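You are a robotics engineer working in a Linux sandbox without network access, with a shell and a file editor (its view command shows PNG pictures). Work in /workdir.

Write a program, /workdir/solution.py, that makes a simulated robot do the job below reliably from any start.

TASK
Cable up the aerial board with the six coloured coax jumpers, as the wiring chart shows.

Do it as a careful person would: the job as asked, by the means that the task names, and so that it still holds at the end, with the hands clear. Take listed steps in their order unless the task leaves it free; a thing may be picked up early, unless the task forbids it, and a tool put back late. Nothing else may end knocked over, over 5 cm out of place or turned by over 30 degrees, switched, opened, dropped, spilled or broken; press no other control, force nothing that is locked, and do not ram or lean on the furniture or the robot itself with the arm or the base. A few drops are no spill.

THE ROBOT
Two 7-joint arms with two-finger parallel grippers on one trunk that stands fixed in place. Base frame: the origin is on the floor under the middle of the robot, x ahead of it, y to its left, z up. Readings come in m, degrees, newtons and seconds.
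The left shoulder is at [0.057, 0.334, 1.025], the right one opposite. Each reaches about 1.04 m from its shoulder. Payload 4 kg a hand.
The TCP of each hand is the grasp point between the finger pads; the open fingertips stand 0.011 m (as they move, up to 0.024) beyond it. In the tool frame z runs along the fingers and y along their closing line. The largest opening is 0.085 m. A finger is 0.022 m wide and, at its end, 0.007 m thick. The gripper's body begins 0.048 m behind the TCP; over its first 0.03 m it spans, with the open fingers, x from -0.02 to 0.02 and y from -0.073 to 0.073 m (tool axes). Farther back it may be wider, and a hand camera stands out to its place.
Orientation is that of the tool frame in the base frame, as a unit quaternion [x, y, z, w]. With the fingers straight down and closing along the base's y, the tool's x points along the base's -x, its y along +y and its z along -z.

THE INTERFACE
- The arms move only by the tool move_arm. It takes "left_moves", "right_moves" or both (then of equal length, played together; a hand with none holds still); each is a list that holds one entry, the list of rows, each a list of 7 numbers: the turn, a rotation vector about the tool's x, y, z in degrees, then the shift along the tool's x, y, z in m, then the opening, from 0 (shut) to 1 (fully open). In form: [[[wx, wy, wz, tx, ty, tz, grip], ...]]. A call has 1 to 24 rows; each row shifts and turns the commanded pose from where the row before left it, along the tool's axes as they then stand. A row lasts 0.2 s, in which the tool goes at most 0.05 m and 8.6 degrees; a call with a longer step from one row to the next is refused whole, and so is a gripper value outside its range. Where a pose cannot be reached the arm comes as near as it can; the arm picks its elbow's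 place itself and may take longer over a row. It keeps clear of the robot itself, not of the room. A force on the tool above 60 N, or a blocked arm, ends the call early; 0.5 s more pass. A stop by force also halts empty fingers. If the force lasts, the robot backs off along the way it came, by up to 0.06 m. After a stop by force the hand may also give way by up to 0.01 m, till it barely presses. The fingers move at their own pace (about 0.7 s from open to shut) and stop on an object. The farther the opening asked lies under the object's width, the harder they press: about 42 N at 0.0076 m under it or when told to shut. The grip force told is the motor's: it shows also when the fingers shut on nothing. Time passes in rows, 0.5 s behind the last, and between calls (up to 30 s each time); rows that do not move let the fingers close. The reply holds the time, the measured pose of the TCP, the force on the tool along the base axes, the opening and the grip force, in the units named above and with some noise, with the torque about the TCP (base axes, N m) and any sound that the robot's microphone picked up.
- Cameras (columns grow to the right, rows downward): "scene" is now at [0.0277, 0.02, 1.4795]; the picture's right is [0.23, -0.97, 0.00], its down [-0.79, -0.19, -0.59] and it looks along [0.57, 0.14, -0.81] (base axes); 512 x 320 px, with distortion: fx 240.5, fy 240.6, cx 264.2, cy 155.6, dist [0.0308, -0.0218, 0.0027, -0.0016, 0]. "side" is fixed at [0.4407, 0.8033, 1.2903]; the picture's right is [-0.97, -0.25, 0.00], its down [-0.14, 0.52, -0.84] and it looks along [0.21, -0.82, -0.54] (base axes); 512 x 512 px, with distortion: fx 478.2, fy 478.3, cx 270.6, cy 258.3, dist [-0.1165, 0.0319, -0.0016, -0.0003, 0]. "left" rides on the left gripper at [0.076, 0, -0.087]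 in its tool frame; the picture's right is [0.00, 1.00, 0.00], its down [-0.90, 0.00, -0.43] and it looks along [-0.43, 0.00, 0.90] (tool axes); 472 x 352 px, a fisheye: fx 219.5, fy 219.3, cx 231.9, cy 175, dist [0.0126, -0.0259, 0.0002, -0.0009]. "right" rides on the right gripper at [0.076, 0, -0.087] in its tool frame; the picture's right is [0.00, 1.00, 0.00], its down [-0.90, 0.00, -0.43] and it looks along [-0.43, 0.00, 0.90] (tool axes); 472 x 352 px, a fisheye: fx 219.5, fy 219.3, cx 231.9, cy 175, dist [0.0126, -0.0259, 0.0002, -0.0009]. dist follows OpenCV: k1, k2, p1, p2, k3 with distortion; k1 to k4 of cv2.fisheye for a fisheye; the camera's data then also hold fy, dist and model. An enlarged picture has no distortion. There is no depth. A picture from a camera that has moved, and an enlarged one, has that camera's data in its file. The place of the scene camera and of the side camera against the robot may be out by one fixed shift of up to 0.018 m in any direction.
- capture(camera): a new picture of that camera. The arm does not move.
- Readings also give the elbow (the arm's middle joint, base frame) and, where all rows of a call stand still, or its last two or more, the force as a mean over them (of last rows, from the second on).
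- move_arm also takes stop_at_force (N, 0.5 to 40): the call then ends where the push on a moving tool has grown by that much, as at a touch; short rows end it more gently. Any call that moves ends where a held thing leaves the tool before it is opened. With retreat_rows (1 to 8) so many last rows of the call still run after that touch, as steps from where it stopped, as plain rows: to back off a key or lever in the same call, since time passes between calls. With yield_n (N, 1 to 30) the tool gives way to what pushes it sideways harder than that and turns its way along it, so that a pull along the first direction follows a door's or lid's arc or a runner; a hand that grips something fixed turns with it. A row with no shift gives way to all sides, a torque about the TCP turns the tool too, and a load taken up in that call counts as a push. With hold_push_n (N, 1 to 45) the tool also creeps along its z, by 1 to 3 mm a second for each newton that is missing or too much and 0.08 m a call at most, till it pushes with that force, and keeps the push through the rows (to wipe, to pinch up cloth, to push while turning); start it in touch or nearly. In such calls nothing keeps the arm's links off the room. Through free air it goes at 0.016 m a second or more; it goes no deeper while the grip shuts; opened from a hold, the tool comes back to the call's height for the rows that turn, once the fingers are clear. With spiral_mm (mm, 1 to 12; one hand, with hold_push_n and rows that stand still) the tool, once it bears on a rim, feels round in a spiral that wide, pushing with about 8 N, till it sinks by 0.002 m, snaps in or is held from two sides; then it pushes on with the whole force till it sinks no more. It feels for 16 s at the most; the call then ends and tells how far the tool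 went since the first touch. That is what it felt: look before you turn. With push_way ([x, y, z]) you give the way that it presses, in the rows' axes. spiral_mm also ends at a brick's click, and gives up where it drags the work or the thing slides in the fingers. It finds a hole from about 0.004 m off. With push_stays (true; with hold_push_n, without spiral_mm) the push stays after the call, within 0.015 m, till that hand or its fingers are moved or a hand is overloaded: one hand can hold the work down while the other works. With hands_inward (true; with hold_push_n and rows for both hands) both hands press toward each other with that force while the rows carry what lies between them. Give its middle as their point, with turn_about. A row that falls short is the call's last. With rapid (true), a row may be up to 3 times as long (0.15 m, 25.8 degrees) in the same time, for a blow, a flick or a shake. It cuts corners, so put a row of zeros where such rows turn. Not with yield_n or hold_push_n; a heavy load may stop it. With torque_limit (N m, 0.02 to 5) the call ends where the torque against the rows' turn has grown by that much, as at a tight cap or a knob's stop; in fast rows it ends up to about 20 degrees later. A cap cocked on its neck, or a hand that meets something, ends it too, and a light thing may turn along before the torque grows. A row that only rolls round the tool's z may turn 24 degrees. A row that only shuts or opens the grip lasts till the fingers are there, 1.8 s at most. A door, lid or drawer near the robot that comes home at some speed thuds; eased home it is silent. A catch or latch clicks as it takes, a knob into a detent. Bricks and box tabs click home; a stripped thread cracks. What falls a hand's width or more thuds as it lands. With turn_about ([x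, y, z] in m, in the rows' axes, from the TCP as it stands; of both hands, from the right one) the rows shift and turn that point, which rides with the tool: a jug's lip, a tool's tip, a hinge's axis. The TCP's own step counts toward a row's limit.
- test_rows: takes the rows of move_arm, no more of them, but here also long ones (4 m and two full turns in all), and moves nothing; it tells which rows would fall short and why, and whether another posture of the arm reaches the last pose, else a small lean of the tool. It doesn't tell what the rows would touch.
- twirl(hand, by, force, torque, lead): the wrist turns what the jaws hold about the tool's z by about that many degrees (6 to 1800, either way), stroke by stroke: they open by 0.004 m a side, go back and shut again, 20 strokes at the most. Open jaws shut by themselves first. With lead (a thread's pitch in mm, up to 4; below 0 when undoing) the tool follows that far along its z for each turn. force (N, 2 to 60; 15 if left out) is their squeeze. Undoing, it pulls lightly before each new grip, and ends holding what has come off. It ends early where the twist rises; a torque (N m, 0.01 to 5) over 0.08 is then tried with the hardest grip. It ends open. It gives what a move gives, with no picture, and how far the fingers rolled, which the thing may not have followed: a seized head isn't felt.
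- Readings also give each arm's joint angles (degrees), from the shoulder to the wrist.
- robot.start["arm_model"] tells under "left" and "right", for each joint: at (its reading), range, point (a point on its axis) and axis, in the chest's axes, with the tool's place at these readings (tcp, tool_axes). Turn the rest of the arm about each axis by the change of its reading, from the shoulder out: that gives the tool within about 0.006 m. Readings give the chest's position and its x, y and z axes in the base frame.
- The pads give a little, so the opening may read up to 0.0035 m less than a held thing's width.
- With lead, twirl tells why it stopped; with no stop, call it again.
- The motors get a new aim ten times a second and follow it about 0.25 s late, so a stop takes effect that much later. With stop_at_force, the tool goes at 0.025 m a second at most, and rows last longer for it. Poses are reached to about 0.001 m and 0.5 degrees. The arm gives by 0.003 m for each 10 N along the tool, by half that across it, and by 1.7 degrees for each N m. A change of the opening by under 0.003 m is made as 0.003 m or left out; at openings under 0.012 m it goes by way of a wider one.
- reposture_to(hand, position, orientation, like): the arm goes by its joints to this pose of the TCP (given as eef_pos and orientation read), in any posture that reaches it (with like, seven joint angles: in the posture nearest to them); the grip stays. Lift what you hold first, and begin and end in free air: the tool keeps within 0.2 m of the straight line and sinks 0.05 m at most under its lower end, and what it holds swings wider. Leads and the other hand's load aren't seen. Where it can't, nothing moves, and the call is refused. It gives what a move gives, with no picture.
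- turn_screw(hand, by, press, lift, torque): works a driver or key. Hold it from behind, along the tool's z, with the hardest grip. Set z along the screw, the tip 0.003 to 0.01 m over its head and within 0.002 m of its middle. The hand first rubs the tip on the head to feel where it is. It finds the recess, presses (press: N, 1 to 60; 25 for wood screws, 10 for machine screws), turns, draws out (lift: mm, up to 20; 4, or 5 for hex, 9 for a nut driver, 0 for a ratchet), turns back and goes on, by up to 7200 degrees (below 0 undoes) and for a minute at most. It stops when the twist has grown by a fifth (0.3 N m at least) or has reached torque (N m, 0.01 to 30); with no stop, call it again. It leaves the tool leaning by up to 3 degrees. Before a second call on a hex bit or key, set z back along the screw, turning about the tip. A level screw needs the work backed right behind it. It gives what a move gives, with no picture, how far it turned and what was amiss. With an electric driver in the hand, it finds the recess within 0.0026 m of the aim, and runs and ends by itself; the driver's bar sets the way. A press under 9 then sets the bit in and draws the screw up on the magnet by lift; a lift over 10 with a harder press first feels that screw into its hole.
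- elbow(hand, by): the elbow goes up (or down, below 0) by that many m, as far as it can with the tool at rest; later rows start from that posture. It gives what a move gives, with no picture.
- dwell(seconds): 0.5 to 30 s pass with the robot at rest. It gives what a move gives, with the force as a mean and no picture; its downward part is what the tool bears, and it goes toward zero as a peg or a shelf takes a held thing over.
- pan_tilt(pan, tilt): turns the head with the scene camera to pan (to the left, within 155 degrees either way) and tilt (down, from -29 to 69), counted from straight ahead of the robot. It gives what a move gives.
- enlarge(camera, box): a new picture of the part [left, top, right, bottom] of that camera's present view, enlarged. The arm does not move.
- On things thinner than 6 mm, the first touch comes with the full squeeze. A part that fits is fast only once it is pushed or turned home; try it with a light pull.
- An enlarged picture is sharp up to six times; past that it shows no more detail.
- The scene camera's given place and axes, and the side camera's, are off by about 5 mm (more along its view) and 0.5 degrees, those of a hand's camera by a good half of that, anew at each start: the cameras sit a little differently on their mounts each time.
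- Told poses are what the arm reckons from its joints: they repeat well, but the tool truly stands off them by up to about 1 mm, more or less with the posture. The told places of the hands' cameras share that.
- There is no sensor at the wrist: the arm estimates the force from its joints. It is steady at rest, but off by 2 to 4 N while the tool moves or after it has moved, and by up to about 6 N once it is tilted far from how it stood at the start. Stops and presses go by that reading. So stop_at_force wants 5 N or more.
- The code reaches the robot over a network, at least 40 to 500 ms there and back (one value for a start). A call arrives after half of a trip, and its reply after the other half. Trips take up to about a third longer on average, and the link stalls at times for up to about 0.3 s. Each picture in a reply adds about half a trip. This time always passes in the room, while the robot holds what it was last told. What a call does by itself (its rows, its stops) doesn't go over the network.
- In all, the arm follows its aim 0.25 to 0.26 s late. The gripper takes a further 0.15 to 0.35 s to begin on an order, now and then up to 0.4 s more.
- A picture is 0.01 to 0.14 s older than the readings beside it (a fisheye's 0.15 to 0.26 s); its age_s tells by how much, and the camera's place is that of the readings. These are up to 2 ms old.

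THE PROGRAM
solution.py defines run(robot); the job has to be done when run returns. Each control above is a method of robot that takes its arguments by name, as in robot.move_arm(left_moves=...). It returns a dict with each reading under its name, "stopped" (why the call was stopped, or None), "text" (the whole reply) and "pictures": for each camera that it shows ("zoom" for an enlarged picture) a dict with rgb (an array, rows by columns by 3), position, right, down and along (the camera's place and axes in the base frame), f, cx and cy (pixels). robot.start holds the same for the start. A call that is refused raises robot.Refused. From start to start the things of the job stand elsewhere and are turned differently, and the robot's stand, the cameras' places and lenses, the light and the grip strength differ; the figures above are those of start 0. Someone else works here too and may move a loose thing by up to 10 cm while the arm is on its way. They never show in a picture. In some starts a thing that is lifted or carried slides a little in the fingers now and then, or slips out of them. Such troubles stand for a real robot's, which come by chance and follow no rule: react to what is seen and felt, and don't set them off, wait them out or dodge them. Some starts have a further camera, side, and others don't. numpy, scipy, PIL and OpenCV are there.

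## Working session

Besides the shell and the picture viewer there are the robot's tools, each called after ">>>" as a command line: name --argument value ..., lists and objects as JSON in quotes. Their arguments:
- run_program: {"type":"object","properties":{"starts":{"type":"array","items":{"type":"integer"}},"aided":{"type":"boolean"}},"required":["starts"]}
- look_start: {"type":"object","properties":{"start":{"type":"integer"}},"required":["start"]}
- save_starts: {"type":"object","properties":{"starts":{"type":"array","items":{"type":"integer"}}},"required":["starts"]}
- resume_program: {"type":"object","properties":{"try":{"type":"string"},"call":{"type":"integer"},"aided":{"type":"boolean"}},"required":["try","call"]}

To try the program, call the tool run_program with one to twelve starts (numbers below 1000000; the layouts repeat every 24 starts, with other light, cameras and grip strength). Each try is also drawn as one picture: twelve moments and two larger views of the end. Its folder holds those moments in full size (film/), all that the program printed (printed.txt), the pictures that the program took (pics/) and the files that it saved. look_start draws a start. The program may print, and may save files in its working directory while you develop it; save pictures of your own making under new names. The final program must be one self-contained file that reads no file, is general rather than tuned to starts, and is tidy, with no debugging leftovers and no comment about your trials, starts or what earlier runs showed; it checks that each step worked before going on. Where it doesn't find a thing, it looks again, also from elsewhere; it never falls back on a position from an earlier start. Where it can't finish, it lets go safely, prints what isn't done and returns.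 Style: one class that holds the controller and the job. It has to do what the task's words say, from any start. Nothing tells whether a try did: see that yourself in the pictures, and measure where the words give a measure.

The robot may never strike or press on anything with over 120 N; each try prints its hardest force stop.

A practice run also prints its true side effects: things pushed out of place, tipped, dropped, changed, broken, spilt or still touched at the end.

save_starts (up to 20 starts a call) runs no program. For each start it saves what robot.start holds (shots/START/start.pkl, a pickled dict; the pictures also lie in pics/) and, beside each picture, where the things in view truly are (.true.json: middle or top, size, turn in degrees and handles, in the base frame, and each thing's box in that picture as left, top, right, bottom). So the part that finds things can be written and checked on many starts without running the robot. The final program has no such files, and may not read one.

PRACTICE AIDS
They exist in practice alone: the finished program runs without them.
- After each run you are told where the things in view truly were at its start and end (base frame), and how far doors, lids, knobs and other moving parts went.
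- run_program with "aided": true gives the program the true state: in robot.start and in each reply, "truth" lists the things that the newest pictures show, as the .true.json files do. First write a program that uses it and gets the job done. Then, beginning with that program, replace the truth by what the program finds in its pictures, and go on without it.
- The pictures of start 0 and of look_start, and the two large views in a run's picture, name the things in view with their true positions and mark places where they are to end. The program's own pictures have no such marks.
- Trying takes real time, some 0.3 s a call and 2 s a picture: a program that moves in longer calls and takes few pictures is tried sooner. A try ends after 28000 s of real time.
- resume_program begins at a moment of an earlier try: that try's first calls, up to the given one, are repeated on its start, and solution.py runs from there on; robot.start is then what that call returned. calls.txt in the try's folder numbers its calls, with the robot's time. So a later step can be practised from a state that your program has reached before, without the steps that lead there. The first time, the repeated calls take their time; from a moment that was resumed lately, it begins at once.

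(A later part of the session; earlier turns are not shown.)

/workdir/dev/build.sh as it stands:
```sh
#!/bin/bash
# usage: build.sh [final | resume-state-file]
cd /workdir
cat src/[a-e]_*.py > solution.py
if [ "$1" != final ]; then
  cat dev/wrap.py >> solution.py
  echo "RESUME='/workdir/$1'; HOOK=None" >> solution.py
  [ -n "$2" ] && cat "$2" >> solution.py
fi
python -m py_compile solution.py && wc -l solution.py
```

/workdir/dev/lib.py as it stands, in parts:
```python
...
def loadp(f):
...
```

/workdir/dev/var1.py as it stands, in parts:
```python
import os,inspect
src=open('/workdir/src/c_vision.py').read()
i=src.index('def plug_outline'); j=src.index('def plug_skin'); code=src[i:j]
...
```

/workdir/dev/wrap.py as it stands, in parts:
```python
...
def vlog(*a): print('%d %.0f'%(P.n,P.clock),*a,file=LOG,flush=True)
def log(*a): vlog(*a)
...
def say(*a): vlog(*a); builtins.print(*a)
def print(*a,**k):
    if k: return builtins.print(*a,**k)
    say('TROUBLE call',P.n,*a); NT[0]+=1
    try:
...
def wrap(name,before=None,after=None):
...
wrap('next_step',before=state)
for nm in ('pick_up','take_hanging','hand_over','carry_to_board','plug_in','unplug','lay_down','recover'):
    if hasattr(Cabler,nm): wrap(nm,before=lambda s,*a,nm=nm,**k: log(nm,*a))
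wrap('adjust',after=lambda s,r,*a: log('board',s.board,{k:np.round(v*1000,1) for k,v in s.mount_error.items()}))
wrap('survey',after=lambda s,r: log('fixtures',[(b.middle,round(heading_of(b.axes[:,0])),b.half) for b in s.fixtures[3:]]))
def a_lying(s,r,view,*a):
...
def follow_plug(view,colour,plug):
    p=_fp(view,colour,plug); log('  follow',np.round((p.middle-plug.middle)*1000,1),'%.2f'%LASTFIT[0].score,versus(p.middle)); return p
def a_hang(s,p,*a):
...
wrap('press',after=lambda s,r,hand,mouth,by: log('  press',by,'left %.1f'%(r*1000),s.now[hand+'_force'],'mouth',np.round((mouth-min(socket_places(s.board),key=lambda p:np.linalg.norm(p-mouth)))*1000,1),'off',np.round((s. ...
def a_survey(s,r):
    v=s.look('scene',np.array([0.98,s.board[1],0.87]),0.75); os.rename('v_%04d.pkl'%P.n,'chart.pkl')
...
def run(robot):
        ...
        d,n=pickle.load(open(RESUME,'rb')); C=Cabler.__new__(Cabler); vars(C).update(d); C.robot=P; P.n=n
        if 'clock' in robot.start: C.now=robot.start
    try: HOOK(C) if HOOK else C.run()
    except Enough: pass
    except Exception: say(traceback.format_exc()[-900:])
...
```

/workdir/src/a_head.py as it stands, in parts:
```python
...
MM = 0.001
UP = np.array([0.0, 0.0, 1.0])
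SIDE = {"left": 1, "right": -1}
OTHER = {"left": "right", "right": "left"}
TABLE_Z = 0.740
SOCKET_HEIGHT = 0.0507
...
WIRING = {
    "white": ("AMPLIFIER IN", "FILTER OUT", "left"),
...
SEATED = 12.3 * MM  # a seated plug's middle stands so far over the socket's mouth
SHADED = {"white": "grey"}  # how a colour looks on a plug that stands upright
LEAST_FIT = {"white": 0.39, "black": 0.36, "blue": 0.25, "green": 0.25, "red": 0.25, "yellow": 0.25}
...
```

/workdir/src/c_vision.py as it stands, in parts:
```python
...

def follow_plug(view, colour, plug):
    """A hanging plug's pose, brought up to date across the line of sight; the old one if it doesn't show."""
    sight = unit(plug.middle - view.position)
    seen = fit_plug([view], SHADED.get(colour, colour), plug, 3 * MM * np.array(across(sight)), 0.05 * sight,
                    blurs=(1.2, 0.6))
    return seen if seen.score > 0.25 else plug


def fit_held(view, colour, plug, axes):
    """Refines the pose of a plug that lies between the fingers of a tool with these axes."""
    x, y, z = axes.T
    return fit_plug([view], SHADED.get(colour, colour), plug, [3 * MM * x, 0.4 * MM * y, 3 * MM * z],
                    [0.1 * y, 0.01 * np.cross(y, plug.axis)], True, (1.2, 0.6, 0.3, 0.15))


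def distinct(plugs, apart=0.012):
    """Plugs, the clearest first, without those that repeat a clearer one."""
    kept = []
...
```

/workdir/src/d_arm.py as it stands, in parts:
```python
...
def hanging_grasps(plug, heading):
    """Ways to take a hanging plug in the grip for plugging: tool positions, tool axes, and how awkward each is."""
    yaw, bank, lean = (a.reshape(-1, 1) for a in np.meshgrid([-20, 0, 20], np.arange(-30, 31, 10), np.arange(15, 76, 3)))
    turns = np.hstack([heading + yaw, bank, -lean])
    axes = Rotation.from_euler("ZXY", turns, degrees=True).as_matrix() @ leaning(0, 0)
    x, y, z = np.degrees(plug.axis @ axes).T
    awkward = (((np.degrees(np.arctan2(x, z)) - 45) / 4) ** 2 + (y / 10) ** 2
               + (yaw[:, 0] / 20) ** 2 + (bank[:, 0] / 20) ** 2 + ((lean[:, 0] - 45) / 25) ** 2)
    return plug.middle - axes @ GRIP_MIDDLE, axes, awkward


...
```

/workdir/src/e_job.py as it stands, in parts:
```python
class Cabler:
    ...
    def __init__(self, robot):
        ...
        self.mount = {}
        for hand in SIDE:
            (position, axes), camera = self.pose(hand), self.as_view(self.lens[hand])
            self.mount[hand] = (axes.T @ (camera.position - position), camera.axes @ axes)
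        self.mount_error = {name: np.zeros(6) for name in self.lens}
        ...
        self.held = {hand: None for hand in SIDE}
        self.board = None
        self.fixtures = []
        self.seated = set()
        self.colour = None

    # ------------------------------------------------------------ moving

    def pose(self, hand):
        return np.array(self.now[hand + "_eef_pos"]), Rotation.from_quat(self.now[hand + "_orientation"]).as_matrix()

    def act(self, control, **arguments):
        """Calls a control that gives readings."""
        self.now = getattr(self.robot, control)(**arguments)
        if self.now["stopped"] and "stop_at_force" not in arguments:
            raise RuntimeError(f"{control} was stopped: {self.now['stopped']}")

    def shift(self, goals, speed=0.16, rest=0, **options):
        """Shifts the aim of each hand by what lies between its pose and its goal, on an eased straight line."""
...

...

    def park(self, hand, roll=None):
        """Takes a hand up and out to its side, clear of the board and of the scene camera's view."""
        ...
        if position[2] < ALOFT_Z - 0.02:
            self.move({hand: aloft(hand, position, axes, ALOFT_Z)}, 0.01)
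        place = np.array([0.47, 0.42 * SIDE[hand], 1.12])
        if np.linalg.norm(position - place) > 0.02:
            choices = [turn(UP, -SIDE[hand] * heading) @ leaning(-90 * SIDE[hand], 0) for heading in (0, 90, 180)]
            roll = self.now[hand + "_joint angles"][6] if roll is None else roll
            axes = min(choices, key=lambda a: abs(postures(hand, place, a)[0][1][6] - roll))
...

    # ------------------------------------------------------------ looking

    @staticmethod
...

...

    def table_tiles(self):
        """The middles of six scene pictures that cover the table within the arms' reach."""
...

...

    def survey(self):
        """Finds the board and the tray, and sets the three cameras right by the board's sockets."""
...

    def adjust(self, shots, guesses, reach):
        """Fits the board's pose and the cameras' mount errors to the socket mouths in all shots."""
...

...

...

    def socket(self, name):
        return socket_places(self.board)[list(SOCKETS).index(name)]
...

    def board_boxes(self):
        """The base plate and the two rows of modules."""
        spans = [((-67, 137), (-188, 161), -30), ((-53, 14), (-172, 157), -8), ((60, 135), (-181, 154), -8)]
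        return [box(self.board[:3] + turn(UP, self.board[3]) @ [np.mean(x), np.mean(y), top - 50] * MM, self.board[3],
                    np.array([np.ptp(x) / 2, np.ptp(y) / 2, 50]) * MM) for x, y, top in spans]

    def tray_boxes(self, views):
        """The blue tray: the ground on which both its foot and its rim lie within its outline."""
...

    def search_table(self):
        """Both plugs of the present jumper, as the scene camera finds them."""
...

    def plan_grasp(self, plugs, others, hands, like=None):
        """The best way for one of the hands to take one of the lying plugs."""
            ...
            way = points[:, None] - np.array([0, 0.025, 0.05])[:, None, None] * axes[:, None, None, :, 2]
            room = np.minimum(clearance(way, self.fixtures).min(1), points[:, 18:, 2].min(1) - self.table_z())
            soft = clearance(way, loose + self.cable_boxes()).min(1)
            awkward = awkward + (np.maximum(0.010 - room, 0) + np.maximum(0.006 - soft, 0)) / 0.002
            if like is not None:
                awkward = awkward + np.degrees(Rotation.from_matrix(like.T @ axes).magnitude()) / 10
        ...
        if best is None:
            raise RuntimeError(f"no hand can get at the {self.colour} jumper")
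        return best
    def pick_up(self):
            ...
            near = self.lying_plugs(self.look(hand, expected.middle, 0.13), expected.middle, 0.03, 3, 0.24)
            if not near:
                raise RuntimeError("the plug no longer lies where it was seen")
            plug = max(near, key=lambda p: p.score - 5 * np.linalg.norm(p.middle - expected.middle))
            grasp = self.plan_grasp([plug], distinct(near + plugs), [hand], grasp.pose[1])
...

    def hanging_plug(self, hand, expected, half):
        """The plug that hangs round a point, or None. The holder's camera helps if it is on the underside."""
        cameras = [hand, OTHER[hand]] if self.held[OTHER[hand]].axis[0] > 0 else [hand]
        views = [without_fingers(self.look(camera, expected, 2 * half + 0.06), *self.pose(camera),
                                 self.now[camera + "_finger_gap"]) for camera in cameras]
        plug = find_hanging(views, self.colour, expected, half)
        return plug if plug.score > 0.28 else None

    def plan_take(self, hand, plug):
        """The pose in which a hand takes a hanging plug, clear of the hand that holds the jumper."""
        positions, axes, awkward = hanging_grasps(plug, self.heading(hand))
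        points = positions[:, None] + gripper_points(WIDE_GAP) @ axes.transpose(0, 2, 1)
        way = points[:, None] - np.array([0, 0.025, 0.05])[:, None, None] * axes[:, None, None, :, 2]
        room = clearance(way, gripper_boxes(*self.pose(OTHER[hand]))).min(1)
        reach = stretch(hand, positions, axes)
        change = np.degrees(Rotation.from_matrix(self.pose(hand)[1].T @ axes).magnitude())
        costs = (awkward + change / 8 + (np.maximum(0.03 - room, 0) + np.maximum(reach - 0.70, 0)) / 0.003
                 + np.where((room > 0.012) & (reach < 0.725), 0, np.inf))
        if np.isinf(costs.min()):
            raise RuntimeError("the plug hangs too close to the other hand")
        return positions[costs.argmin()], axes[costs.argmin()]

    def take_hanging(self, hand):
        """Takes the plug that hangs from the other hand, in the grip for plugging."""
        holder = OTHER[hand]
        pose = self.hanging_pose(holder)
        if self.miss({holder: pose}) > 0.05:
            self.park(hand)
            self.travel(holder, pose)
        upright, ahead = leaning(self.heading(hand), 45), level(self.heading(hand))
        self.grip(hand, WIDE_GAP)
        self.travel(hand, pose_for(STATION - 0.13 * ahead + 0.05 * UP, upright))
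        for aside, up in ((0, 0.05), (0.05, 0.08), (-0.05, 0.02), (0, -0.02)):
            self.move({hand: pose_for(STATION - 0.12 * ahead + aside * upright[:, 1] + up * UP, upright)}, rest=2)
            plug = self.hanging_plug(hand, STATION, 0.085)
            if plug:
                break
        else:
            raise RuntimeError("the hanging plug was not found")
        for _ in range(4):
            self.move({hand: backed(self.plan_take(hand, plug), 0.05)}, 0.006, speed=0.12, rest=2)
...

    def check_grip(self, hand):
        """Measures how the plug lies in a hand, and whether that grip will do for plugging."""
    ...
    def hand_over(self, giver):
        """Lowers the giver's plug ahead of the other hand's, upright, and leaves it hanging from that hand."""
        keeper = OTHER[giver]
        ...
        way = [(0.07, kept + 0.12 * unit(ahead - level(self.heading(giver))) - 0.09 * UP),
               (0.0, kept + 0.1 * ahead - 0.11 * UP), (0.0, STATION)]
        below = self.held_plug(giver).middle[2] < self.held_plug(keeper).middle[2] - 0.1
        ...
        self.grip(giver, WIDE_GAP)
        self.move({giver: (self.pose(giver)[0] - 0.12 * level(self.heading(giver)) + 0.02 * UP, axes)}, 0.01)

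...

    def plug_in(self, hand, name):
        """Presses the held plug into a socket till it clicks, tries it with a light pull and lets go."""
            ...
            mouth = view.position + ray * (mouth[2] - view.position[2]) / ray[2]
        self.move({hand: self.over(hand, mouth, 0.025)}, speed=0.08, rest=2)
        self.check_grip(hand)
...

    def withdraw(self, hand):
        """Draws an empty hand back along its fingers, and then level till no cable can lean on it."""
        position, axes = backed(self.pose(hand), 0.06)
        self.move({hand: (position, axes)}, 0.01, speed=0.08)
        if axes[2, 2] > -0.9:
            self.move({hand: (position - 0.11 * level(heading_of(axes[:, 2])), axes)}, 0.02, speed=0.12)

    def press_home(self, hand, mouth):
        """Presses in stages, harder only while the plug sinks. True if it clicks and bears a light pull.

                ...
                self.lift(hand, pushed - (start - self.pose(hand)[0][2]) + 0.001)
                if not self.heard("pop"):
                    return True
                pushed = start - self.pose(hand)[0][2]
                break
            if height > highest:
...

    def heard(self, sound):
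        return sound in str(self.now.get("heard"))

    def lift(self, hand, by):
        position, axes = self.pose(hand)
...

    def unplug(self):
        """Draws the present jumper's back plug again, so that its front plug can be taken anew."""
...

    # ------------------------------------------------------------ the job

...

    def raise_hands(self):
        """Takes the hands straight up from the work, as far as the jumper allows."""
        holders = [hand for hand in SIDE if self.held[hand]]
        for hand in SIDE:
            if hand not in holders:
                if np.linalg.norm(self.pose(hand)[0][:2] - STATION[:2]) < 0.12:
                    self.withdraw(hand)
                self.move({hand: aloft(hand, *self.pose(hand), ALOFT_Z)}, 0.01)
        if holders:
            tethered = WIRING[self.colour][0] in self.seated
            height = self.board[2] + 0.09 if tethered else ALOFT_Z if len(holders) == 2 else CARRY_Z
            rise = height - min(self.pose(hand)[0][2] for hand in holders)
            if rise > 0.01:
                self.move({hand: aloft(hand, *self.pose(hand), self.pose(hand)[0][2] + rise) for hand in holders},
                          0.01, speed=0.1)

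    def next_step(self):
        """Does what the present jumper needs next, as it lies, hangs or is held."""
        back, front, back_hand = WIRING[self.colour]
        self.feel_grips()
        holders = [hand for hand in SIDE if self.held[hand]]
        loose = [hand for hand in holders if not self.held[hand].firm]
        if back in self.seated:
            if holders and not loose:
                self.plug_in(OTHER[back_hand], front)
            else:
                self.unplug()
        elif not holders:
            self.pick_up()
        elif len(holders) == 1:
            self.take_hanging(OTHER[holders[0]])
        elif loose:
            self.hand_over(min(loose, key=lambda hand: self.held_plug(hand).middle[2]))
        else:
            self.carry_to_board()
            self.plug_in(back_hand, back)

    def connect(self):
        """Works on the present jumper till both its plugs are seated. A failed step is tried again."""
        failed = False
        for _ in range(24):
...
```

```bash
cd /workdir && cat > dev/t_held.py <<'E'
exec(open('/workdir/dev/lib.py').read())
import re
S=[]
for run in sys.argv[1:]:
    inplug=False
    for l in open(f'runs/{run}/log.txt'):
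        if '== step' in l: inplug=False
        if 'plug_in' in l: inplug=True
        m=re.match(r'(\d+) \d+   held (\w+)',l)
        if m:
            v=loadp(f'runs/{run}/v_{int(m[1]):04d}.pkl'); v.hand=m[2]
            if v.truth:
                v.c,v.tilt=min(v.truth,key=lambda x:np.linalg.norm(x[0]-v.point))
                if np.linalg.norm(v.c-v.point)<0.01: S.append(v)
def trial(**kw):
    old={k:globals()[k] for k in kw}; globals().update(kw); R=[]
    for v in S:
        pos,ax=v.pose[v.hand]
        p=fit_held(v.view,v.colour,Record(middle=pos+ax@GRIP_MIDDLE,axis=ax@GRIP_AXIS),ax)
        a=ax.T@p.axis; e=ax.T@(p.middle-v.c)*1000
        R.append((np.degrees(np.arctan2(a[0],a[2])),e@unit([-1,0,1]),e@unit([1,0,1]),angle(p.axis,-UP)-v.tilt,p.score))
    R=np.array(R); print(kw,len(R),'ang, ahead, down, dtilt, score',np.median(R,0),R.std(0)); globals().update(old)
trial()
for r in (4.7,4.8,4.9): trial(PIN_R=r)
trial(SLEEVE_R=4.1,SLEEVE_END_R=2.75)
trial(PIN_R=4.75,BODY_R=7.0)
E
python dev/t_held.py 027_start6 027_start5
```

```text
{} 21 ang, ahead, down, dtilt, score [50.618 -2.313 -2.268 -3.491  0.469] [2.137 1.231 0.475 4.646 0.095]
{'PIN_R': 4.7} 21 ang, ahead, down, dtilt, score [50.087 -2.24  -2.269 -2.094  0.463] [3.199 2.291 0.895 4.402 0.102]
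{'PIN_R': 4.8} 21 ang, ahead, down, dtilt, score [50.788 -2.091 -2.268 -1.718  0.452] [2.842 2.163 0.763 4.279 0.099]
{'PIN_R': 4.9} 21 ang, ahead, down, dtilt, score [50.613 -2.449 -2.247 -1.67   0.445] [3.609 2.668 1.032 4.29  0.1  ]
{'SLEEVE_R': 4.1, 'SLEEVE_END_R': 2.75} 21 ang, ahead, down, dtilt, score [50.255 -2.945 -2.528 -3.493  0.464] [2.192 1.383 0.451 4.535 0.095]
{'PIN_R': 4.75, 'BODY_R': 7.0} 21 ang, ahead, down, dtilt, score [50.803 -2.214 -2.269 -1.555  0.444] [2.45  1.432 0.705 4.051 0.101]
```

```bash
cd /workdir && cp -r src dev/src_027 && python - <<'E'
def sub(path, pairs):
    s=open(path).read()
    for a,b in pairs:
        assert s.count(a)==1,(s.count(a),a)
        s=s.replace(a,b)
    open(path,'w').write(s)
def between(path,start,end,new):
    s=open(path).read(); a=s.index(start); b=s.index(end,a) if end else len(s)
    open(path,'w').write(s[:a]+new+s[b:])

sub('src/a_head.py',[('''SHADED =''','''HELD_SLANT = 4.5  # between the fingers, a plug seems to point so many degrees more toward the camera
SHADED =''')])
between('src/c_vision.py','def follow_plug','def distinct','''def follow_plug(view, colour, plug):
    """A hanging plug's pose, brought up to date across the line of sight."""
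    sight = unit(plug.middle - view.position)
    return fit_plug([view], SHADED.get(colour, colour), plug, 3 * MM * np.array(across(sight)), 0.05 * sight,
                    blurs=(1.2, 0.6))


def fit_held(view, colour, plug, axes):
    """Refines the pose of a plug that lies between the fingers of a tool with these axes."""
    x, y, z = axes.T
    plug = fit_plug([view], SHADED.get(colour, colour), plug, [3 * MM * x, 0.4 * MM * y, 3 * MM * z],
                    [0.1 * y, 0.01 * np.cross(y, plug.axis)], True, (1.2, 0.6, 0.3, 0.15))
    plug.axis = turn(y, -HELD_SLANT) @ plug.axis
    return plug


''')
sub('src/d_arm.py',[('np.meshgrid([-20, 0, 20], np.arange(-30, 31, 10), np.arange(15, 76, 3))','np.meshgrid(\n        np.arange(-40, 41, 20), np.arange(-30, 31, 10), np.arange(24, 76, 3))'),
 ('(y / 10) ** 2\n','(y / 12) ** 2\n')])

J='src/e_job.py'
sub(J,[('''        self.board = None
        self.fixtures = []
        self.seated = set()
        self.colour = None
''','''        self.board = None
        self.board_top = None
        self.tray = []
        self.seated = set()
        self.popped = False
        self.colour = None
        self.mirages = []
        self.mishaps = []
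'''),
('''        self.now = getattr(self.robot, control)(**arguments)
''','''        self.now = getattr(self.robot, control)(**arguments)
        self.popped |= self.heard("pop")
'''),
('''    def shift(self, goals,''','''    def heard(self, sound):
        return sound in str(self.now.get("heard"))

    def shift(self, goals,'''),
('''    def heard(self, sound):
        return sound in str(self.now.get("heard"))

    def lift(''','''    def lift('''),
('''    def park(self, hand, roll=None):''','''    def park(self, hand):'''),
('''            self.move({hand: aloft(hand, position, axes, ALOFT_Z)}, 0.01)
        place =''','''            self.move({hand: aloft(hand, position, axes, ALOFT_Z)}, 0.02)
        place ='''),
('''roll = self.now[hand + "_joint angles"][6] if roll is None else roll''','''roll = self.now[hand + "_joint angles"][6]'''),
('''    # ------------------------------------------------------------ looking
''','''    def park_both(self):
        for hand in sorted(SIDE, key=lambda hand: -self.pose(hand)[0][2]):
            self.park(hand)

    def dislike(self, positions, axes):
        """A cost for tool poses that are like those in which a step has failed."""
        return sum(8 * np.exp(-(Rotation.from_matrix(frame.T @ axes).magnitude() / 0.35) ** 2)
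                   * (np.linalg.norm(positions - place, axis=1) < 0.06) for place, frame in self.mishaps)

    # ------------------------------------------------------------ looking
'''),
('''    def table_tiles(self):''','''    def hover(self, hand, point, axes, distance):
        """Takes a hand to where its camera looks at a point from a distance; False if that is out of reach."""
        offset, frame = self.mount[hand]
        position = point - axes @ (distance * frame[2] + offset)
        if not postures(hand, position, axes):
            return False
        self.travel(hand, (position, axes))
        self.act("dwell", seconds=0.5)
        return True

    def look_past_fingers(self, hand, point, width):
        return without_fingers(self.look(hand, point, width), *self.pose(hand), self.now[hand + "_finger_gap"])

    def table_tiles(self):'''),
])
between(J,'    def survey(self):','    def adjust(','''    def survey(self, pan):
        """Finds the board and the tray, and sets the three cameras right by the board's sockets."""
        self.park_both()
        self.act("pan_tilt", pan=pan, tilt=47)
        self.lens["scene"].update(self.robot.capture(camera="scene")["pictures"]["scene"])
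        shots = [("scene", self.raw_look("scene", tile, 0.42)) for tile in self.table_tiles()]
        guess = np.array([0.65, 0.03, TABLE_Z + SOCKET_HEIGHT, 0])
        board, fit = match_board([view for _, view in shots], guess, (0.17, 0.22), np.arange(-30, 30.5))
        if fit < 3.5:
            raise RuntimeError("the aerial board was not found")
        middle = socket_places(board).mean(0)
        for hand, side in SIDE.items():
            for axes in (leaning(0, 30), leaning(-60 * side, 30) @ HALF_TURN,
                         leaning(-90 * side, 12), leaning(-75 * side, 38)):
                if self.hover(hand, middle, axes, 0.27):
                    shots.append((hand, self.raw_look(hand, middle, 0.33)))
            self.park(hand)
        guesses = [board if camera == "scene" else match_board([view], board, (0.04, 0.04), [-2, -1, 0, 1, 2])[0]
                   for camera, view in shots]
        self.board, self.mount_error = board, {name: np.zeros(6) for name in self.lens}
        for reach in (0.005, 0.002):
            self.adjust(shots, guesses, reach)
            guesses = [self.board] * len(shots)
        view = self.look("scene", middle, 0.46)
        if len(spot_mouths(view, socket_places(self.board), 0.003)) < 8:
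            raise RuntimeError("the aerial board has moved")
        self.board_top = top_view(view, self.board)
        self.tray = self.tray_boxes(
            [remounted(view, self.mount_error["scene"]) for camera, view in shots if camera == "scene"])

''')
sub(J,[('''    def socket(self, name):''','''    def follow_board(self, cameras):
        """Looks whether the board still lies where it did, and notes its new place if not."""
        places = socket_places(self.board)
        likeness, board = max((match_top(self.look(camera, places.mean(0), 0.6), self.board_top, self.board)
                               for camera in cameras), key=lambda match: match[0])
        if likeness > 0.33 and np.linalg.norm(socket_places(board) - places, axis=1).max() > 0.005:
            self.board = board

    def socket(self, name):'''),
('''    def board_boxes(self):
        """The base plate and the two rows of modules."""''','''    def fixtures(self):
        """Boxes round the base plate, the two rows of modules and the tray."""'''),
('''                    np.array([np.ptp(x) / 2, np.ptp(y) / 2, 50]) * MM) for x, y, top in spans]''','''                    np.array([np.ptp(x) / 2, np.ptp(y) / 2, 50]) * MM) for x, y, top in spans] + self.tray'''),
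('clearance(way, self.fixtures)','clearance(way, self.fixtures())'),
('''            if like is not None:''','''            awkward = awkward + self.dislike(positions, axes)
            if like is not None:'''),
])
between(J,'    def search_table(self):','    def plan_grasp(','''    def table_views(self, near):
        """Each tile of the table with a view of it, from the scene camera or, near, from a hand's."""
        if not near:
            return [(tile, self.look("scene", tile, 0.42)) for tile in self.table_tiles()]
        views = []
        for hand, side in SIDE.items():
            for tile in sorted(self.table_tiles(), key=lambda tile: -side * tile[1])[:4]:
                if self.hover(hand, tile, leaning(heading_of(tile - shoulder(hand)), 10), 0.42):
                    views.append((tile, self.look_past_fingers(hand, tile, 0.42)))
            self.park(hand)
        return views

    def search_table(self):
        """Both plugs of the present jumper, without those that a close look has not borne out."""
        for near in (False, True):
            plugs = [plug for tile, view in self.table_views(near)
                     for plug in self.lying_plugs(view, tile, (0.17, 0.2), 5, LEAST_FIT[self.colour])
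                     if clearance(plug.middle[None], self.fixtures()) > 0
                     and all(np.linalg.norm(plug.middle - mirage) > 0.015 for mirage in self.mirages)]
            if plugs:
                return distinct(plugs)[:2]
        self.mirages = []
        raise RuntimeError("the jumper was not found")

''')
sub(J,[('''        for hand in SIDE:
            self.park(hand)
        plugs = self.search_table()''','''        self.park_both()
        self.follow_board(["scene"])
        plugs = self.search_table()'''),
('''            if not near:
''','''            if not near:
                self.mirages.append(expected.middle)
'''),
('''f"no hand can get at the {self.colour} jumper"''','''"no hand can get at the jumper"'''),
])
between(J,'    def hanging_plug(','    def check_grip(','''    def hanging_plug(self, hand, expected, half):
        """The plug that hangs round a point, or None. The holder's camera helps if it is on the underside."""
        cameras = [hand, OTHER[hand]] if self.held[OTHER[hand]].axis[0] > 0 else [hand]
        views = [self.look_past_fingers(camera, expected, 2 * half + 0.06) for camera in cameras]
        plug = find_hanging(views, self.colour, expected, half)
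        return plug if plug.score > 0.34 else None

    def plan_take(self, hand, plug, holder):
        """The best way to take a hanging plug, clear of its cable and of the other hand at the pose holder."""
        positions, axes, awkward = hanging_grasps(plug, self.heading(hand))
        points = positions[:, None] + gripper_points(WIDE_GAP) @ axes.transpose(0, 2, 1)
        way = points[:, None] - np.array([0, 0.025, 0.05])[:, None, None] * axes[:, None, None, :, 2]
        room = clearance(way, gripper_boxes(*holder)).min(1)
        top = np.append(0.7 * plug.middle[:2] + 0.3 * holder[0][:2], holder[0][2] + 0.02)
        cable = np.linspace(plug.middle - 0.06 * plug.axis, top, 10)
        slack = clearance((cable - positions[:, None]) @ axes, gripper_boxes(np.zeros(3), np.eye(3))[1:])
        reach = stretch(hand, positions, axes)
        change = np.degrees(Rotation.from_matrix(self.pose(hand)[1].T @ axes).magnitude())
        costs = (awkward + change / 10 + self.dislike(positions, axes) + (np.maximum(0.02 - slack, 0) / 0.005) ** 2
                 + (np.maximum(0.03 - room, 0) + np.maximum(reach - 0.70, 0)) / 0.003
                 + np.where((room > 0.012) & (reach < 0.72), 0, np.inf))
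        return Record(cost=costs.min(), pose=(positions[costs.argmin()], axes[costs.argmin()]))

    def present(self, hand, plug):
        """Turns the holder round its hanging plug, if that makes the plug's slant easier for a hand to take."""
        holder = OTHER[hand]
        position, axes = self.pose(holder)
        ways = []
        for yaw in (0, -20, 25, 50):
            spin = turn(UP, -SIDE[holder] * yaw)
            pose = (plug.middle + spin @ (position - plug.middle), spin @ axes)
            turned = Record(middle=plug.middle, axis=spin @ plug.axis)
            if not yaw or stretch(holder, *pose) < 0.71:
                ways.append((self.plan_take(hand, turned, pose).cost + (yaw != 0) * (2 + abs(yaw) / 15), yaw, pose, turned))
        _, yaw, pose, turned = min(ways, key=lambda way: way[0])
        if yaw:
            self.move({holder: pose}, 0.006, speed=0.08)
        return turned

    def take_hanging(self, hand):
        """Takes the plug that hangs from the other hand, in the grip for plugging."""
        holder = OTHER[hand]
        pose = self.hanging_pose(holder)
        if self.miss({holder: pose}) > 0.02:
            self.park(hand)
            self.travel(holder, pose)
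        upright, ahead = leaning(self.heading(hand), 45), level(self.heading(hand))
        self.grip(hand, WIDE_GAP)
        self.travel(hand, pose_for(STATION - 0.13 * ahead + 0.05 * UP, upright))
        for aside, up, half in ((0, 0.05, 0.06), (0.05, 0.08, 0.085), (-0.05, 0.02, 0.085), (0, -0.01, 0.085)):
            self.move({hand: pose_for(STATION - 0.12 * ahead + aside * upright[:, 1] + up * UP, upright)}, rest=2)
            plug = self.hanging_plug(hand, STATION, half)
            if plug:
                break
        else:
            raise RuntimeError("the hanging plug was not found")
        plug = self.present(hand, plug)
        for _ in range(4):
            take = self.plan_take(hand, plug, self.pose(holder))
            if np.isinf(take.cost):
                raise RuntimeError("the plug hangs too close to the other hand")
            self.move({hand: backed(take.pose, 0.05)}, 0.006, speed=0.12, rest=2)
            before, plug = plug, self.hanging_plug(hand, plug.middle, 0.035)
            if plug is None:
                raise RuntimeError("the hanging plug was lost from sight")
            if np.linalg.norm(plug.middle - before.middle) < 0.006 and angle(plug.axis, before.axis) < 10:
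                break
        axes = self.pose(hand)[1]
        for _ in range(3):
            self.move({hand: pose_for(plug.middle, axes)}, 0.002, speed=0.05, rest=2)
            before, plug = plug, follow_plug(self.look(hand, plug.middle, 0.09), self.colour, plug)
            if plug.score < 0.3:
                plug = self.hanging_plug(hand, before.middle, 0.025) or before
            if np.linalg.norm(plug.middle - before.middle) < 0.003:
                break
        self.take(hand, plug)
        self.check_grip(hand)

''')
sub(J,[('''        """Lowers the giver's plug ahead of the other hand's, upright, and leaves it hanging from that hand."""''',
'''        """Lowers the giver's plug ahead of the other hand's, tip down, and leaves it hanging from that hand."""'''),
('''(0.0, kept + 0.1 * ahead - 0.11 * UP), (0.0, STATION)]''','''(0.0, kept + 0.1 * ahead - 0.11 * UP), (0.0, STATION + 0.1 * (UP + axes @ self.held[giver].axis))]'''),
('''        self.move({giver: (self.pose(giver)[0] - 0.12 * level(self.heading(giver)) + 0.02 * UP, axes)}, 0.01)''',
 '''        self.move({giver: pose_for(STATION - 0.15 * level(self.heading(giver)) + 0.02 * UP, axes)}, 0.01)'''),
])
between(J,'    def plug_in(self','        self.move({hand: self.over(hand, mouth, 0.025)}','''    def find_mouth(self, hand, name):
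        """Takes a hand's plug over a socket and gives the place of its mouth, as the hand's camera shows it."""
        for hidden in (False, True):
            mouth = self.socket(name)
            self.move({hand: self.over(hand, mouth, 0.06)}, speed=0.1, rest=2)
            view = self.look(hand, mouth, 0.07)
            for _, pixel in spot_mouths(view, [mouth], 0.007):
                ray = np.append((pixel - view.centre) / view.f, 1) @ view.axes
                return view.position + ray * (mouth[2] - view.position[2]) / ray[2]
            if not hidden:
                self.raise_hands()
                self.follow_board(["scene", *SIDE])
                if all(self.held.values()):
                    self.carry_to_board()
        return mouth

    def plug_in(self, hand, name):
        """Presses the held plug into a socket till it clicks, tries it with a light pull and lets go."""
        mouth = self.find_mouth(hand, name)
''')
between(J,'    def withdraw(self','    def press_home(','''    def withdraw(self, hand):
        """Draws an empty hand back along its fingers, and then level till no cable can lean on it."""
        position, axes = backed(self.pose(hand), 0.06)
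        if stretch(hand, position, axes) < 0.72:
            self.shift({hand: (position, axes)}, speed=0.08)
        if axes[2, 2] > -0.92:
            self.shift({hand: (self.pose(hand)[0] - 0.11 * level(heading_of(axes[:, 2])), axes)}, speed=0.12)

''')
sub(J,[('''                if not self.heard("pop"):
                    return True
''','''                if not self.heard("pop"):
                    return True
                self.popped = False
''')])
between(J,'    def unplug(self','    # ------------------------------------------------------------ the job','''    def unplug(self, hand, name):
        """Draws the present jumper's seated plug again, so that its other plug can be taken anew."""
        other = OTHER[hand]
        if self.held[other]:
            self.move({other: pose_for(self.waiting_place() + 0.11 * UP, self.pose(other)[1], self.held[other].middle)})
        else:
            self.park(other)
        plug = Record(middle=self.socket(name) + SEATED * UP, axis=-UP)
        pose = pose_for(plug.middle, leaning(self.heading(hand), 45))
        outside = backed((pose[0] - 0.11 * level(self.heading(hand)), pose[1]), 0.06)
        self.grip(hand, NARROW_GAP)
        if self.miss({hand: outside}) > 0.03:
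            self.park(hand)
            self.travel(hand, aloft(hand, *outside, ALOFT_Z))
            self.move({hand: outside}, 0.01)
        self.move({hand: backed(pose, 0.06)}, speed=0.1)
        self.move({hand: pose}, 0.002, speed=0.04)
        self.take(hand, plug)
        self.seated.discard(name)
        self.lift(hand, 0.05)
        self.popped = False
        self.check_grip(hand)
        self.raise_hands()

    def inspect(self):
        """Looks the board over from both sides: a socket whose mouth shows has lost its plug."""
        self.park_both()
        self.follow_board(["scene"])
        places = socket_places(self.board)
        for hand, side in SIDE.items():
            if self.hover(hand, places.mean(0), leaning(-60 * side, 10), 0.36):
                for name in sorted(self.seated):
                    if spot_mouths(self.look(hand, self.socket(name), 0.08), [self.socket(name)], 0.004):
                        self.seated.discard(name)
            self.park(hand)
        self.popped = False

''')
between(J,'    def raise_hands(self',None,'''    def raise_hands(self):
        """Takes the hands straight up from the work, as far as the jumper allows."""
        holders = [hand for hand in SIDE if self.held[hand]]
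        for hand in SIDE:
            if hand not in holders:
                position = self.pose(hand)[0]
                if np.linalg.norm(position[:2] - STATION[:2]) < 0.1 or (
                        position[2] < ALOFT_Z and clearance(position[None] * [1, 1, 0] + self.board[2] * UP,
                                                            self.fixtures()[:1]) < 0.031):
                    self.withdraw(hand)
                self.shift({hand: aloft(hand, *self.pose(hand), ALOFT_Z)})
        if holders:
            tethered = WIRING[self.colour][0] in self.seated
            height = self.board[2] + 0.09 if tethered else ALOFT_Z if len(holders) == 2 else CARRY_Z
            rise = height - min(self.pose(hand)[0][2] for hand in holders)
            if rise > 0.01:
                self.shift({hand: aloft(hand, *self.pose(hand), self.pose(hand)[0][2] + rise) for hand in holders}, 0.1)

    def recover(self):
        """After a failed step: notes where it failed and what the hands still hold, and takes them up."""
        self.mishaps += [self.pose(hand) for hand in SIDE if not self.held[hand]]
        self.act("dwell", seconds=0.5)
        self.feel_grips()
        self.raise_hands()

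    def next_step(self):
        """Does what the present jumper needs next, as it lies, hangs or is held."""
        back, front, back_hand = WIRING[self.colour]
        self.feel_grips()
        holders = [hand for hand in SIDE if self.held[hand]]
        loose = [hand for hand in holders if not self.held[hand].firm]
        if front in self.seated:
            self.unplug(OTHER[back_hand], front)
        elif back in self.seated:
            if holders and not loose:
                self.plug_in(OTHER[back_hand], front)
            else:
                self.unplug(back_hand, back)
        elif not holders:
            self.pick_up()
        elif len(holders) == 1:
            self.take_hanging(OTHER[holders[0]])
        elif loose:
            self.hand_over(min(loose, key=lambda hand: self.held_plug(hand).middle[2]))
        else:
            self.carry_to_board()
            self.plug_in(back_hand, back)

    def let_go(self):
        """Leaves a held jumper hanging from its seated plug, or else lays it on the table beside the board."""
        self.feel_grips()
        if all(self.held.values()):
            self.hand_over(min(SIDE, key=lambda hand: self.held_plug(hand).middle[2]))
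        for hand, side in SIDE.items():
            if self.held[hand] and WIRING[self.colour][0] not in self.seated:
                self.park(OTHER[hand])
                spot = socket_places(self.board).mean(0) + 0.245 * level(self.board[3] + 90 * side)
                axes = leaning(-90 * side, 10)
                self.travel(hand, (np.append(spot[:2] + [0.08, 0], CARRY_Z), axes))
                self.move({hand: (np.append(spot[:2], self.table_z() + 0.06), axes)}, 0.01, speed=0.1)
            self.held[hand] = None
            self.grip(hand, NARROW_GAP)
        self.raise_hands()

    def attempt(self, step, *arguments):
        """Runs a step and tells whether it worked."""
        try:
            step(*arguments)
        except (RuntimeError, self.robot.Refused) as trouble:
            print(f"{self.colour + ' jumper' if self.colour else 'Looking round'}: {trouble}")
            return False
        return True

    def connected(self, colour):
        return self.seated.issuperset(WIRING[colour][:2])

    def connect(self, colour):
        """Works on a jumper till both its plugs are seated, or gives it up."""
        self.colour, self.mirages, self.mishaps = colour, [], []
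        for _ in range(24):
            if not self.attempt(self.next_step):
                self.attempt(self.recover)
            if self.connected(colour) and self.popped:
                self.attempt(self.inspect)
            if self.connected(colour):
                return
        self.attempt(self.let_go)

    def run(self):
        if any(self.attempt(self.survey, pan) for pan in (0, 8, -8)):
            given_up = set()
            for _ in range(2 * len(WIRING)):
                waiting = [colour for colour in WIRING if not self.connected(colour) and colour not in given_up]
                if waiting:
                    self.connect(waiting[0])
                    if not self.connected(waiting[0]):
                        given_up.add(waiting[0])
        self.attempt(self.park_both)
        for colour, (back, front, _) in WIRING.items():
            if not self.connected(colour):
                print(f"Not done: the {colour} jumper from {back} to {front}.")


def run(robot):
    Cabler(robot).run()
''')
E
grep -n "fixtures" src/e_job.py
```

```text
241:    def fixtures(self):
297:                     if clearance(plug.middle[None], self.fixtures()) > 0
313:            room = np.minimum(clearance(way, self.fixtures()).min(1), points[:, 18:, 2].min(1) - self.table_z())
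647:                                                            self.fixtures()[:1]) < 0.031):
```

```bash
cd /workdir && cat > dev/ed.py <<'E'
def sub(path, pairs):
    s=open(path).read()
    for a,b in pairs:
        assert s.count(a)==1,(s.count(a),a)
        s=s.replace(a,b)
    open(path,'w').write(s)
def between(path,start,end,new):
    s=open(path).read(); a=s.index(start); b=s.index(end,a) if end else len(s)
    open(path,'w').write(s[:a]+new+s[b:])
A,B,V,D,J=['/workdir/src/'+n for n in ('a_head.py','b_geom.py','c_vision.py','d_arm.py','e_job.py')]
W='/workdir/dev/wrap.py'
E
python - <<'E'
exec(open('/workdir/dev/ed.py').read())
between(J,"                position = self.pose(hand)[0]\n                if np.linalg.norm(position[:2] - STATION","                    self.withdraw(hand)",'''                if self.over_board(self.pose(hand)[0]):
''')
sub(J,[('''    def tray_boxes(''','''    def over_board(self, point):
        return clearance(np.append(point[:2], self.table_z())[None], self.fixtures()[:1]) < 0.01

    def tray_boxes(''')])
between(J,"            given_up = set()","        self.attempt(self.park_both)",'''            for colour in 2 * list(WIRING):
                if not self.connected(colour):
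                    self.connect(colour)
''')
sub(W,[("wrap('survey',after=lambda s,r: log('fixtures',[(b.middle,round(heading_of(b.axes[:,0])),b.half) for b in s.fixtures[3:]]))",
 "wrap('survey',after=lambda s,r,*a: log('fixtures',[(b.middle,round(heading_of(b.axes[:,0])),b.half) for b in s.tray]))\n_mt=match_top\ndef match_top(view,top,board):\n    r=_mt(view,top,board); log('  top %.2f'%r[0],np.round(r[1]-board,3)); return r\nwrap('plan_take',after=lambda s,r,*a: vlog('   plan_take %.1f'%r.cost,'lean %.0f'%angle(r.pose[1][:,2],-UP),'head %.0f'%heading_of(r.pose[1][:,2])))"),
("def a_survey(s,r):","def a_survey(s,r,*a):"),
("'lay_down','recover')","'inspect','let_go')"),
("log('  follow',np.round((p.middle-plug.middle)*1000,1),'%.2f'%LASTFIT[0].score","log('  follow',np.round((p.middle-plug.middle)*1000,1),'%.2f'%p.score"),
("        if 'clock' in robot.start: C.now=robot.start\n","        if 'clock' in robot.start: C.now=robot.start\n        Cabler.survey=lambda *a: None\n"),
("def print(*a,**k):\n    if k: return builtins.print(*a,**k)\n","def print(*a,**k):\n    if k or 'Not done' in a[0]: return builtins.print(*a,**k)\n"),
("MAXT=5","MAXT=7"),
])
E
dev/build.sh; python -m pyflakes solution.py 2>/dev/null | head
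```

```text
1453 solution.py
```

>>> run_program --starts '[5,1,11,8]' --aided true

```text
start 5: the program ran to its end; ended at 1466 s after 891 calls; force stops 0; side effects: none; picture: runs/030_start5/film.png
truly, at the start (base frame, m): black coax jumper middle [0.584, 0.357, 0.743]; black coax plug middle [0.672, 0.365, 0.747], turned -77.0 degrees; black coax plug middle [0.664, 0.318, 0.747], turned 77.0 degrees; white coax jumper middle [0.841, 0.095, 0.743]; white coax plug middle [0.869, 0.011, 0.747], turned 92.0 degrees; white coax plug middle [0.821, 0.008, 0.747], turned 2.0 degrees; yellow coax jumper middle [0.848, 0.33, 0.743]; yellow coax plug middle [0.768, 0.289, 0.747], turned -81.0 degrees; yellow coax plug middle [0.759, 0.336, 0.747], turned -80.0 degrees; red coax jumper middle [0.58, -0.193, 0.743]; red coax plug middle [0.669, -0.187, 0.747], turned -100.0 degrees; red coax plug middle [0.659, -0.234, 0.747], turned -101.0 degrees; blue coax jumper middle [0.854, 0.101, 0.744]; blue coax plug middle [0.803, 0.174, 0.747], turned -78.0 degrees; blue coax plug middle [0.848, 0.19, 0.747], turned -161.0 degrees; green coax jumper middle [0.886, -0.197, 0.743]
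truly, at the end (base frame, m): black coax jumper middle [0.663, 0.185, 0.874]; black coax plug middle [0.619, 0.214, 0.803], turned 30.0 degrees; black coax plug middle [0.699, 0.215, 0.803], turned -141.0 degrees; white coax jumper middle [0.66, 0.192, 0.826]; white coax plug middle [0.699, 0.144, 0.803], turned -159.0 degrees; white coax plug middle [0.62, 0.162, 0.803], turned 77.0 degrees; yellow coax jumper middle [0.663, 0.112, 0.874]; yellow coax plug middle [0.621, 0.08, 0.803], turned -143.0 degrees; yellow coax plug middle [0.7, 0.083, 0.803], turned -126.0 degrees; red coax jumper middle [0.663, -0.032, 0.883]; red coax plug middle [0.623, 0.026, 0.803], turned -134.0 degrees; red coax plug middle [0.702, -0.072, 0.803], turned -139.0 degrees; blue coax jumper middle [0.661, 0.031, 0.831]; blue coax plug middle [0.701, 0.016, 0.803], turned 146.0 degrees; blue coax plug middle [0.623, -0.02, 0.803], turned -123.0 degrees; green coax jumper middle [0.648, -0.019, 0.835]
TROUBLE call 135 white jumper: the plug has shifted in the fingers
TROUBLE call 164 white jumper: the plug has shifted in the fingers
TROUBLE call 232 white jumper: the plug did not click into AMPLIFIER IN
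TROUBLE call 397 blue jumper: move_arm was stopped: stopped in row 3 (left hand): the held thing left the tool; the commanded pose is now the measured one
TROUBLE call 734 green jumper: the plug did not click into SPLITTER C
end: calls 891 clock 1466.2 seated 12

start 1: the program ran to its end; ended at 220 s after 113 calls; force stops 0; side effects: none; picture: runs/030_start1/film.png
truly, at the start (base frame, m): black coax jumper middle [0.514, 0.254, 0.743]; black coax plug middle [0.596, 0.289, 0.747], turned 97.0 degrees; black coax plug middle [0.603, 0.241, 0.747], turned -82.0 degrees; white coax jumper middle [0.812, -0.012, 0.745]; white coax plug middle [0.864, -0.087, 0.747], turned 18.0 degrees; white coax plug middle [0.796, -0.105, 0.747], turned 23.0 degrees; yellow coax jumper middle [0.923, 0.279, 0.743]; yellow coax plug middle [0.85, 0.228, 0.747], turned -73.0 degrees; yellow coax plug middle [0.834, 0.273, 0.747], turned -73.0 degrees; red coax jumper middle [0.472, -0.243, 0.74]; red coax plug middle [0.557, -0.267, 0.747], turned 59.0 degrees; red coax plug middle [0.532, -0.309, 0.747], turned 59.0 degrees; blue coax jumper middle [0.806, -0.007, 0.745]; blue coax plug middle [0.78, 0.08, 0.748], turned -132.0 degrees; blue coax plug middle [0.841, 0.079, 0.747], turned 173.0 degrees; green coax jumper middle [0.727, -0.324, 0.743]
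truly, at the end (base frame, m): black coax jumper middle [0.514, 0.254, 0.743]; black coax plug middle [0.596, 0.289, 0.747], turned 97.0 degrees; black coax plug middle [0.603, 0.241, 0.747], turned -82.0 degrees; white coax jumper middle [0.812, -0.012, 0.745]; white coax plug middle [0.864, -0.087, 0.747], turned 18.0 degrees; white coax plug middle [0.796, -0.105, 0.747], turned 23.0 degrees; yellow coax jumper middle [0.923, 0.279, 0.743]; yellow coax plug middle [0.85, 0.228, 0.747], turned -73.0 degrees; yellow coax plug middle [0.834, 0.273, 0.747], turned -73.0 degrees; red coax jumper middle [0.472, -0.243, 0.74]; red coax plug middle [0.557, -0.267, 0.747], turned 59.0 degrees; red coax plug middle [0.532, -0.309, 0.747], turned 59.0 degrees; blue coax jumper middle [0.806, -0.007, 0.745]; blue coax plug middle [0.78, 0.08, 0.748], turned -132.0 degrees; blue coax plug middle [0.841, 0.079, 0.747], turned 173.0 degrees; green coax jumper middle [0.727, -0.324, 0.743]
TROUBLE call 38 Looking round: the right camera saw too few sockets
TROUBLE call 75 Looking round: the right camera saw too few sockets
TROUBLE call 112 Looking round: the right camera saw too few sockets
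Not done: the white jumper from AMPLIFIER IN to FILTER OUT.
Not done: the yellow jumper from AMPLIFIER OUT to SPLITTER IN.
Not done: the blue jumper from FLATS 1 to SPLITTER B.
Not done: the black jumper from FEED AERIAL to FILTER IN.
Not done: the green jumper from FLATS 2 to SPLITTER C.
Not done: the red jumper from FLATS 3 to SPLITTER A.
end: calls 113 clock 219.0 seated 0

start 11: the program ran to its end; ended at 1034 s after 717 calls; force stops 0; side effects: none; picture: runs/030_start11/film.png
truly, at the start (base frame, m): black coax jumper middle [0.531, 0.256, 0.742]; black coax plug middle [0.619, 0.239, 0.747], turned 64.0 degrees; black coax plug middle [0.598, 0.196, 0.747], turned 64.0 degrees; white coax jumper middle [0.935, -0.152, 0.75]; white coax plug middle [0.921, -0.233, 0.748], turned 170.0 degrees; white coax plug middle [0.868, -0.201, 0.747], turned 116.0 degrees; yellow coax jumper middle [0.935, 0.277, 0.743]; yellow coax plug middle [0.869, 0.217, 0.747], turned -65.0 degrees; yellow coax plug middle [0.847, 0.259, 0.747], turned -65.0 degrees; red coax jumper middle [0.506, -0.298, 0.737]; red coax plug middle [0.594, -0.293, 0.747], turned 78.0 degrees; red coax plug middle [0.584, -0.34, 0.747], turned 68.0 degrees; blue coax jumper middle [0.859, -0.073, 0.743]; blue coax plug middle [0.864, 0.016, 0.747], turned 128.0 degrees; blue coax plug middle [0.903, 0.002, 0.747], turned -17.0 degrees; green coax jumper middle [0.804, -0.289, 0.743]
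truly, at the end (base frame, m): black coax jumper middle [0.672, 0.11, 0.882]; black coax plug middle [0.71, 0.088, 0.803], turned 135.0 degrees; black coax plug middle [0.629, 0.089, 0.803], turned 136.0 degrees; white coax jumper middle [0.684, -0.001, 0.824]; white coax plug middle [0.709, 0.017, 0.803], turned 54.0 degrees; white coax plug middle [0.63, 0.037, 0.803], turned -78.0 degrees; yellow coax jumper middle [0.675, -0.008, 0.846]; yellow coax plug middle [0.709, -0.043, 0.803], turned 154.0 degrees; yellow coax plug middle [0.63, -0.045, 0.803], turned -135.0 degrees; red coax jumper middle [0.697, -0.126, 0.865]; red coax plug middle [0.708, -0.199, 0.803], turned 128.0 degrees; red coax plug middle [0.631, -0.099, 0.804], turned -27.0 degrees; blue coax jumper middle [0.66, -0.087, 0.836]; blue coax plug middle [0.709, -0.111, 0.803], turned 95.0 degrees; blue coax plug middle [0.629, -0.145, 0.803], turned 33.0 degrees; green coax jumper middle [0.662, -0.134, 0.847]
TROUBLE call 269 yellow jumper: the plug did not click into SPLITTER IN
TROUBLE call 543 green jumper: move_arm was stopped: stopped in row 9 (right hand): the held thing left the tool; the commanded pose is now the measured one
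end: calls 717 clock 1034.0 seated 12

start 8: the program ran to its end; ended at 933 s after 597 calls; force stops 0; side effects: yellow jumper is still touched; picture: runs/030_start8/film.png
truly, at the start (base frame, m): black coax jumper middle [0.597, 0.279, 0.743]; black coax plug middle [0.682, 0.307, 0.747], turned -64.0 degrees; black coax plug middle [0.684, 0.259, 0.747], turned 90.0 degrees; white coax jumper middle [0.839, -0.008, 0.745]; white coax plug middle [0.87, -0.093, 0.747], turned -173.0 degrees; white coax plug middle [0.824, -0.094, 0.747], turned -175.0 degrees; yellow coax jumper middle [0.861, 0.293, 0.743]; yellow coax plug middle [0.789, 0.24, 0.747], turned -71.0 degrees; yellow coax plug middle [0.772, 0.285, 0.747], turned -71.0 degrees; red coax jumper middle [0.569, -0.253, 0.743]; red coax plug middle [0.656, -0.233, 0.747], turned -91.0 degrees; red coax plug middle [0.654, -0.281, 0.747], turned -92.0 degrees; blue coax jumper middle [0.841, 0.042, 0.745]; blue coax plug middle [0.791, 0.118, 0.747], turned 17.0 degrees; blue coax plug middle [0.849, 0.132, 0.747], turned 10.0 degrees; green coax jumper middle [0.914, -0.244, 0.743]
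truly, at the end (base frame, m): black coax jumper middle [0.597, 0.279, 0.743]; black coax plug middle [0.682, 0.307, 0.747], turned -64.0 degrees; black coax plug middle [0.684, 0.259, 0.747], turned 90.0 degrees; white coax jumper middle [0.641, 0.036, 0.835]; white coax plug middle [0.674, 0.067, 0.803], turned 135.0 degrees; white coax plug middle [0.594, 0.081, 0.804], turned 143.0 degrees; yellow coax jumper middle [0.638, 0.034, 0.873]; yellow coax plug middle [0.601, -0.001, 0.803], turned -143.0 degrees; yellow coax plug middle [0.679, 0.008, 0.803], turned -115.0 degrees; red coax jumper middle [0.569, -0.253, 0.743]; red coax plug middle [0.656, -0.233, 0.747], turned -91.0 degrees; red coax plug middle [0.654, -0.281, 0.747], turned -92.0 degrees; blue coax jumper middle [0.866, 0.064, 0.743]; blue coax plug middle [0.784, 0.055, 0.747], turned 80.0 degrees; blue coax plug middle [0.777, 0.073, 0.747], turned -89.0 degrees; green coax jumper middle [0.914, -0.244, 0.743]
TROUBLE call 261 yellow jumper: the plug did not click into SPLITTER IN
TROUBLE call 374 blue jumper: the fingers met something on their way to the plug
TROUBLE call 418 blue jumper: the fingers met something on their way to the plug
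TROUBLE call 462 blue jumper: the fingers met something on their way to the plug
TROUBLE call 506 blue jumper: the fingers met something on their way to the plug
TROUBLE call 552 blue jumper: the fingers met something on their way to the plug
TROUBLE call 596 blue jumper: the plug no longer lies where it was seen
end: calls 597 clock 932.4 seated 4
```

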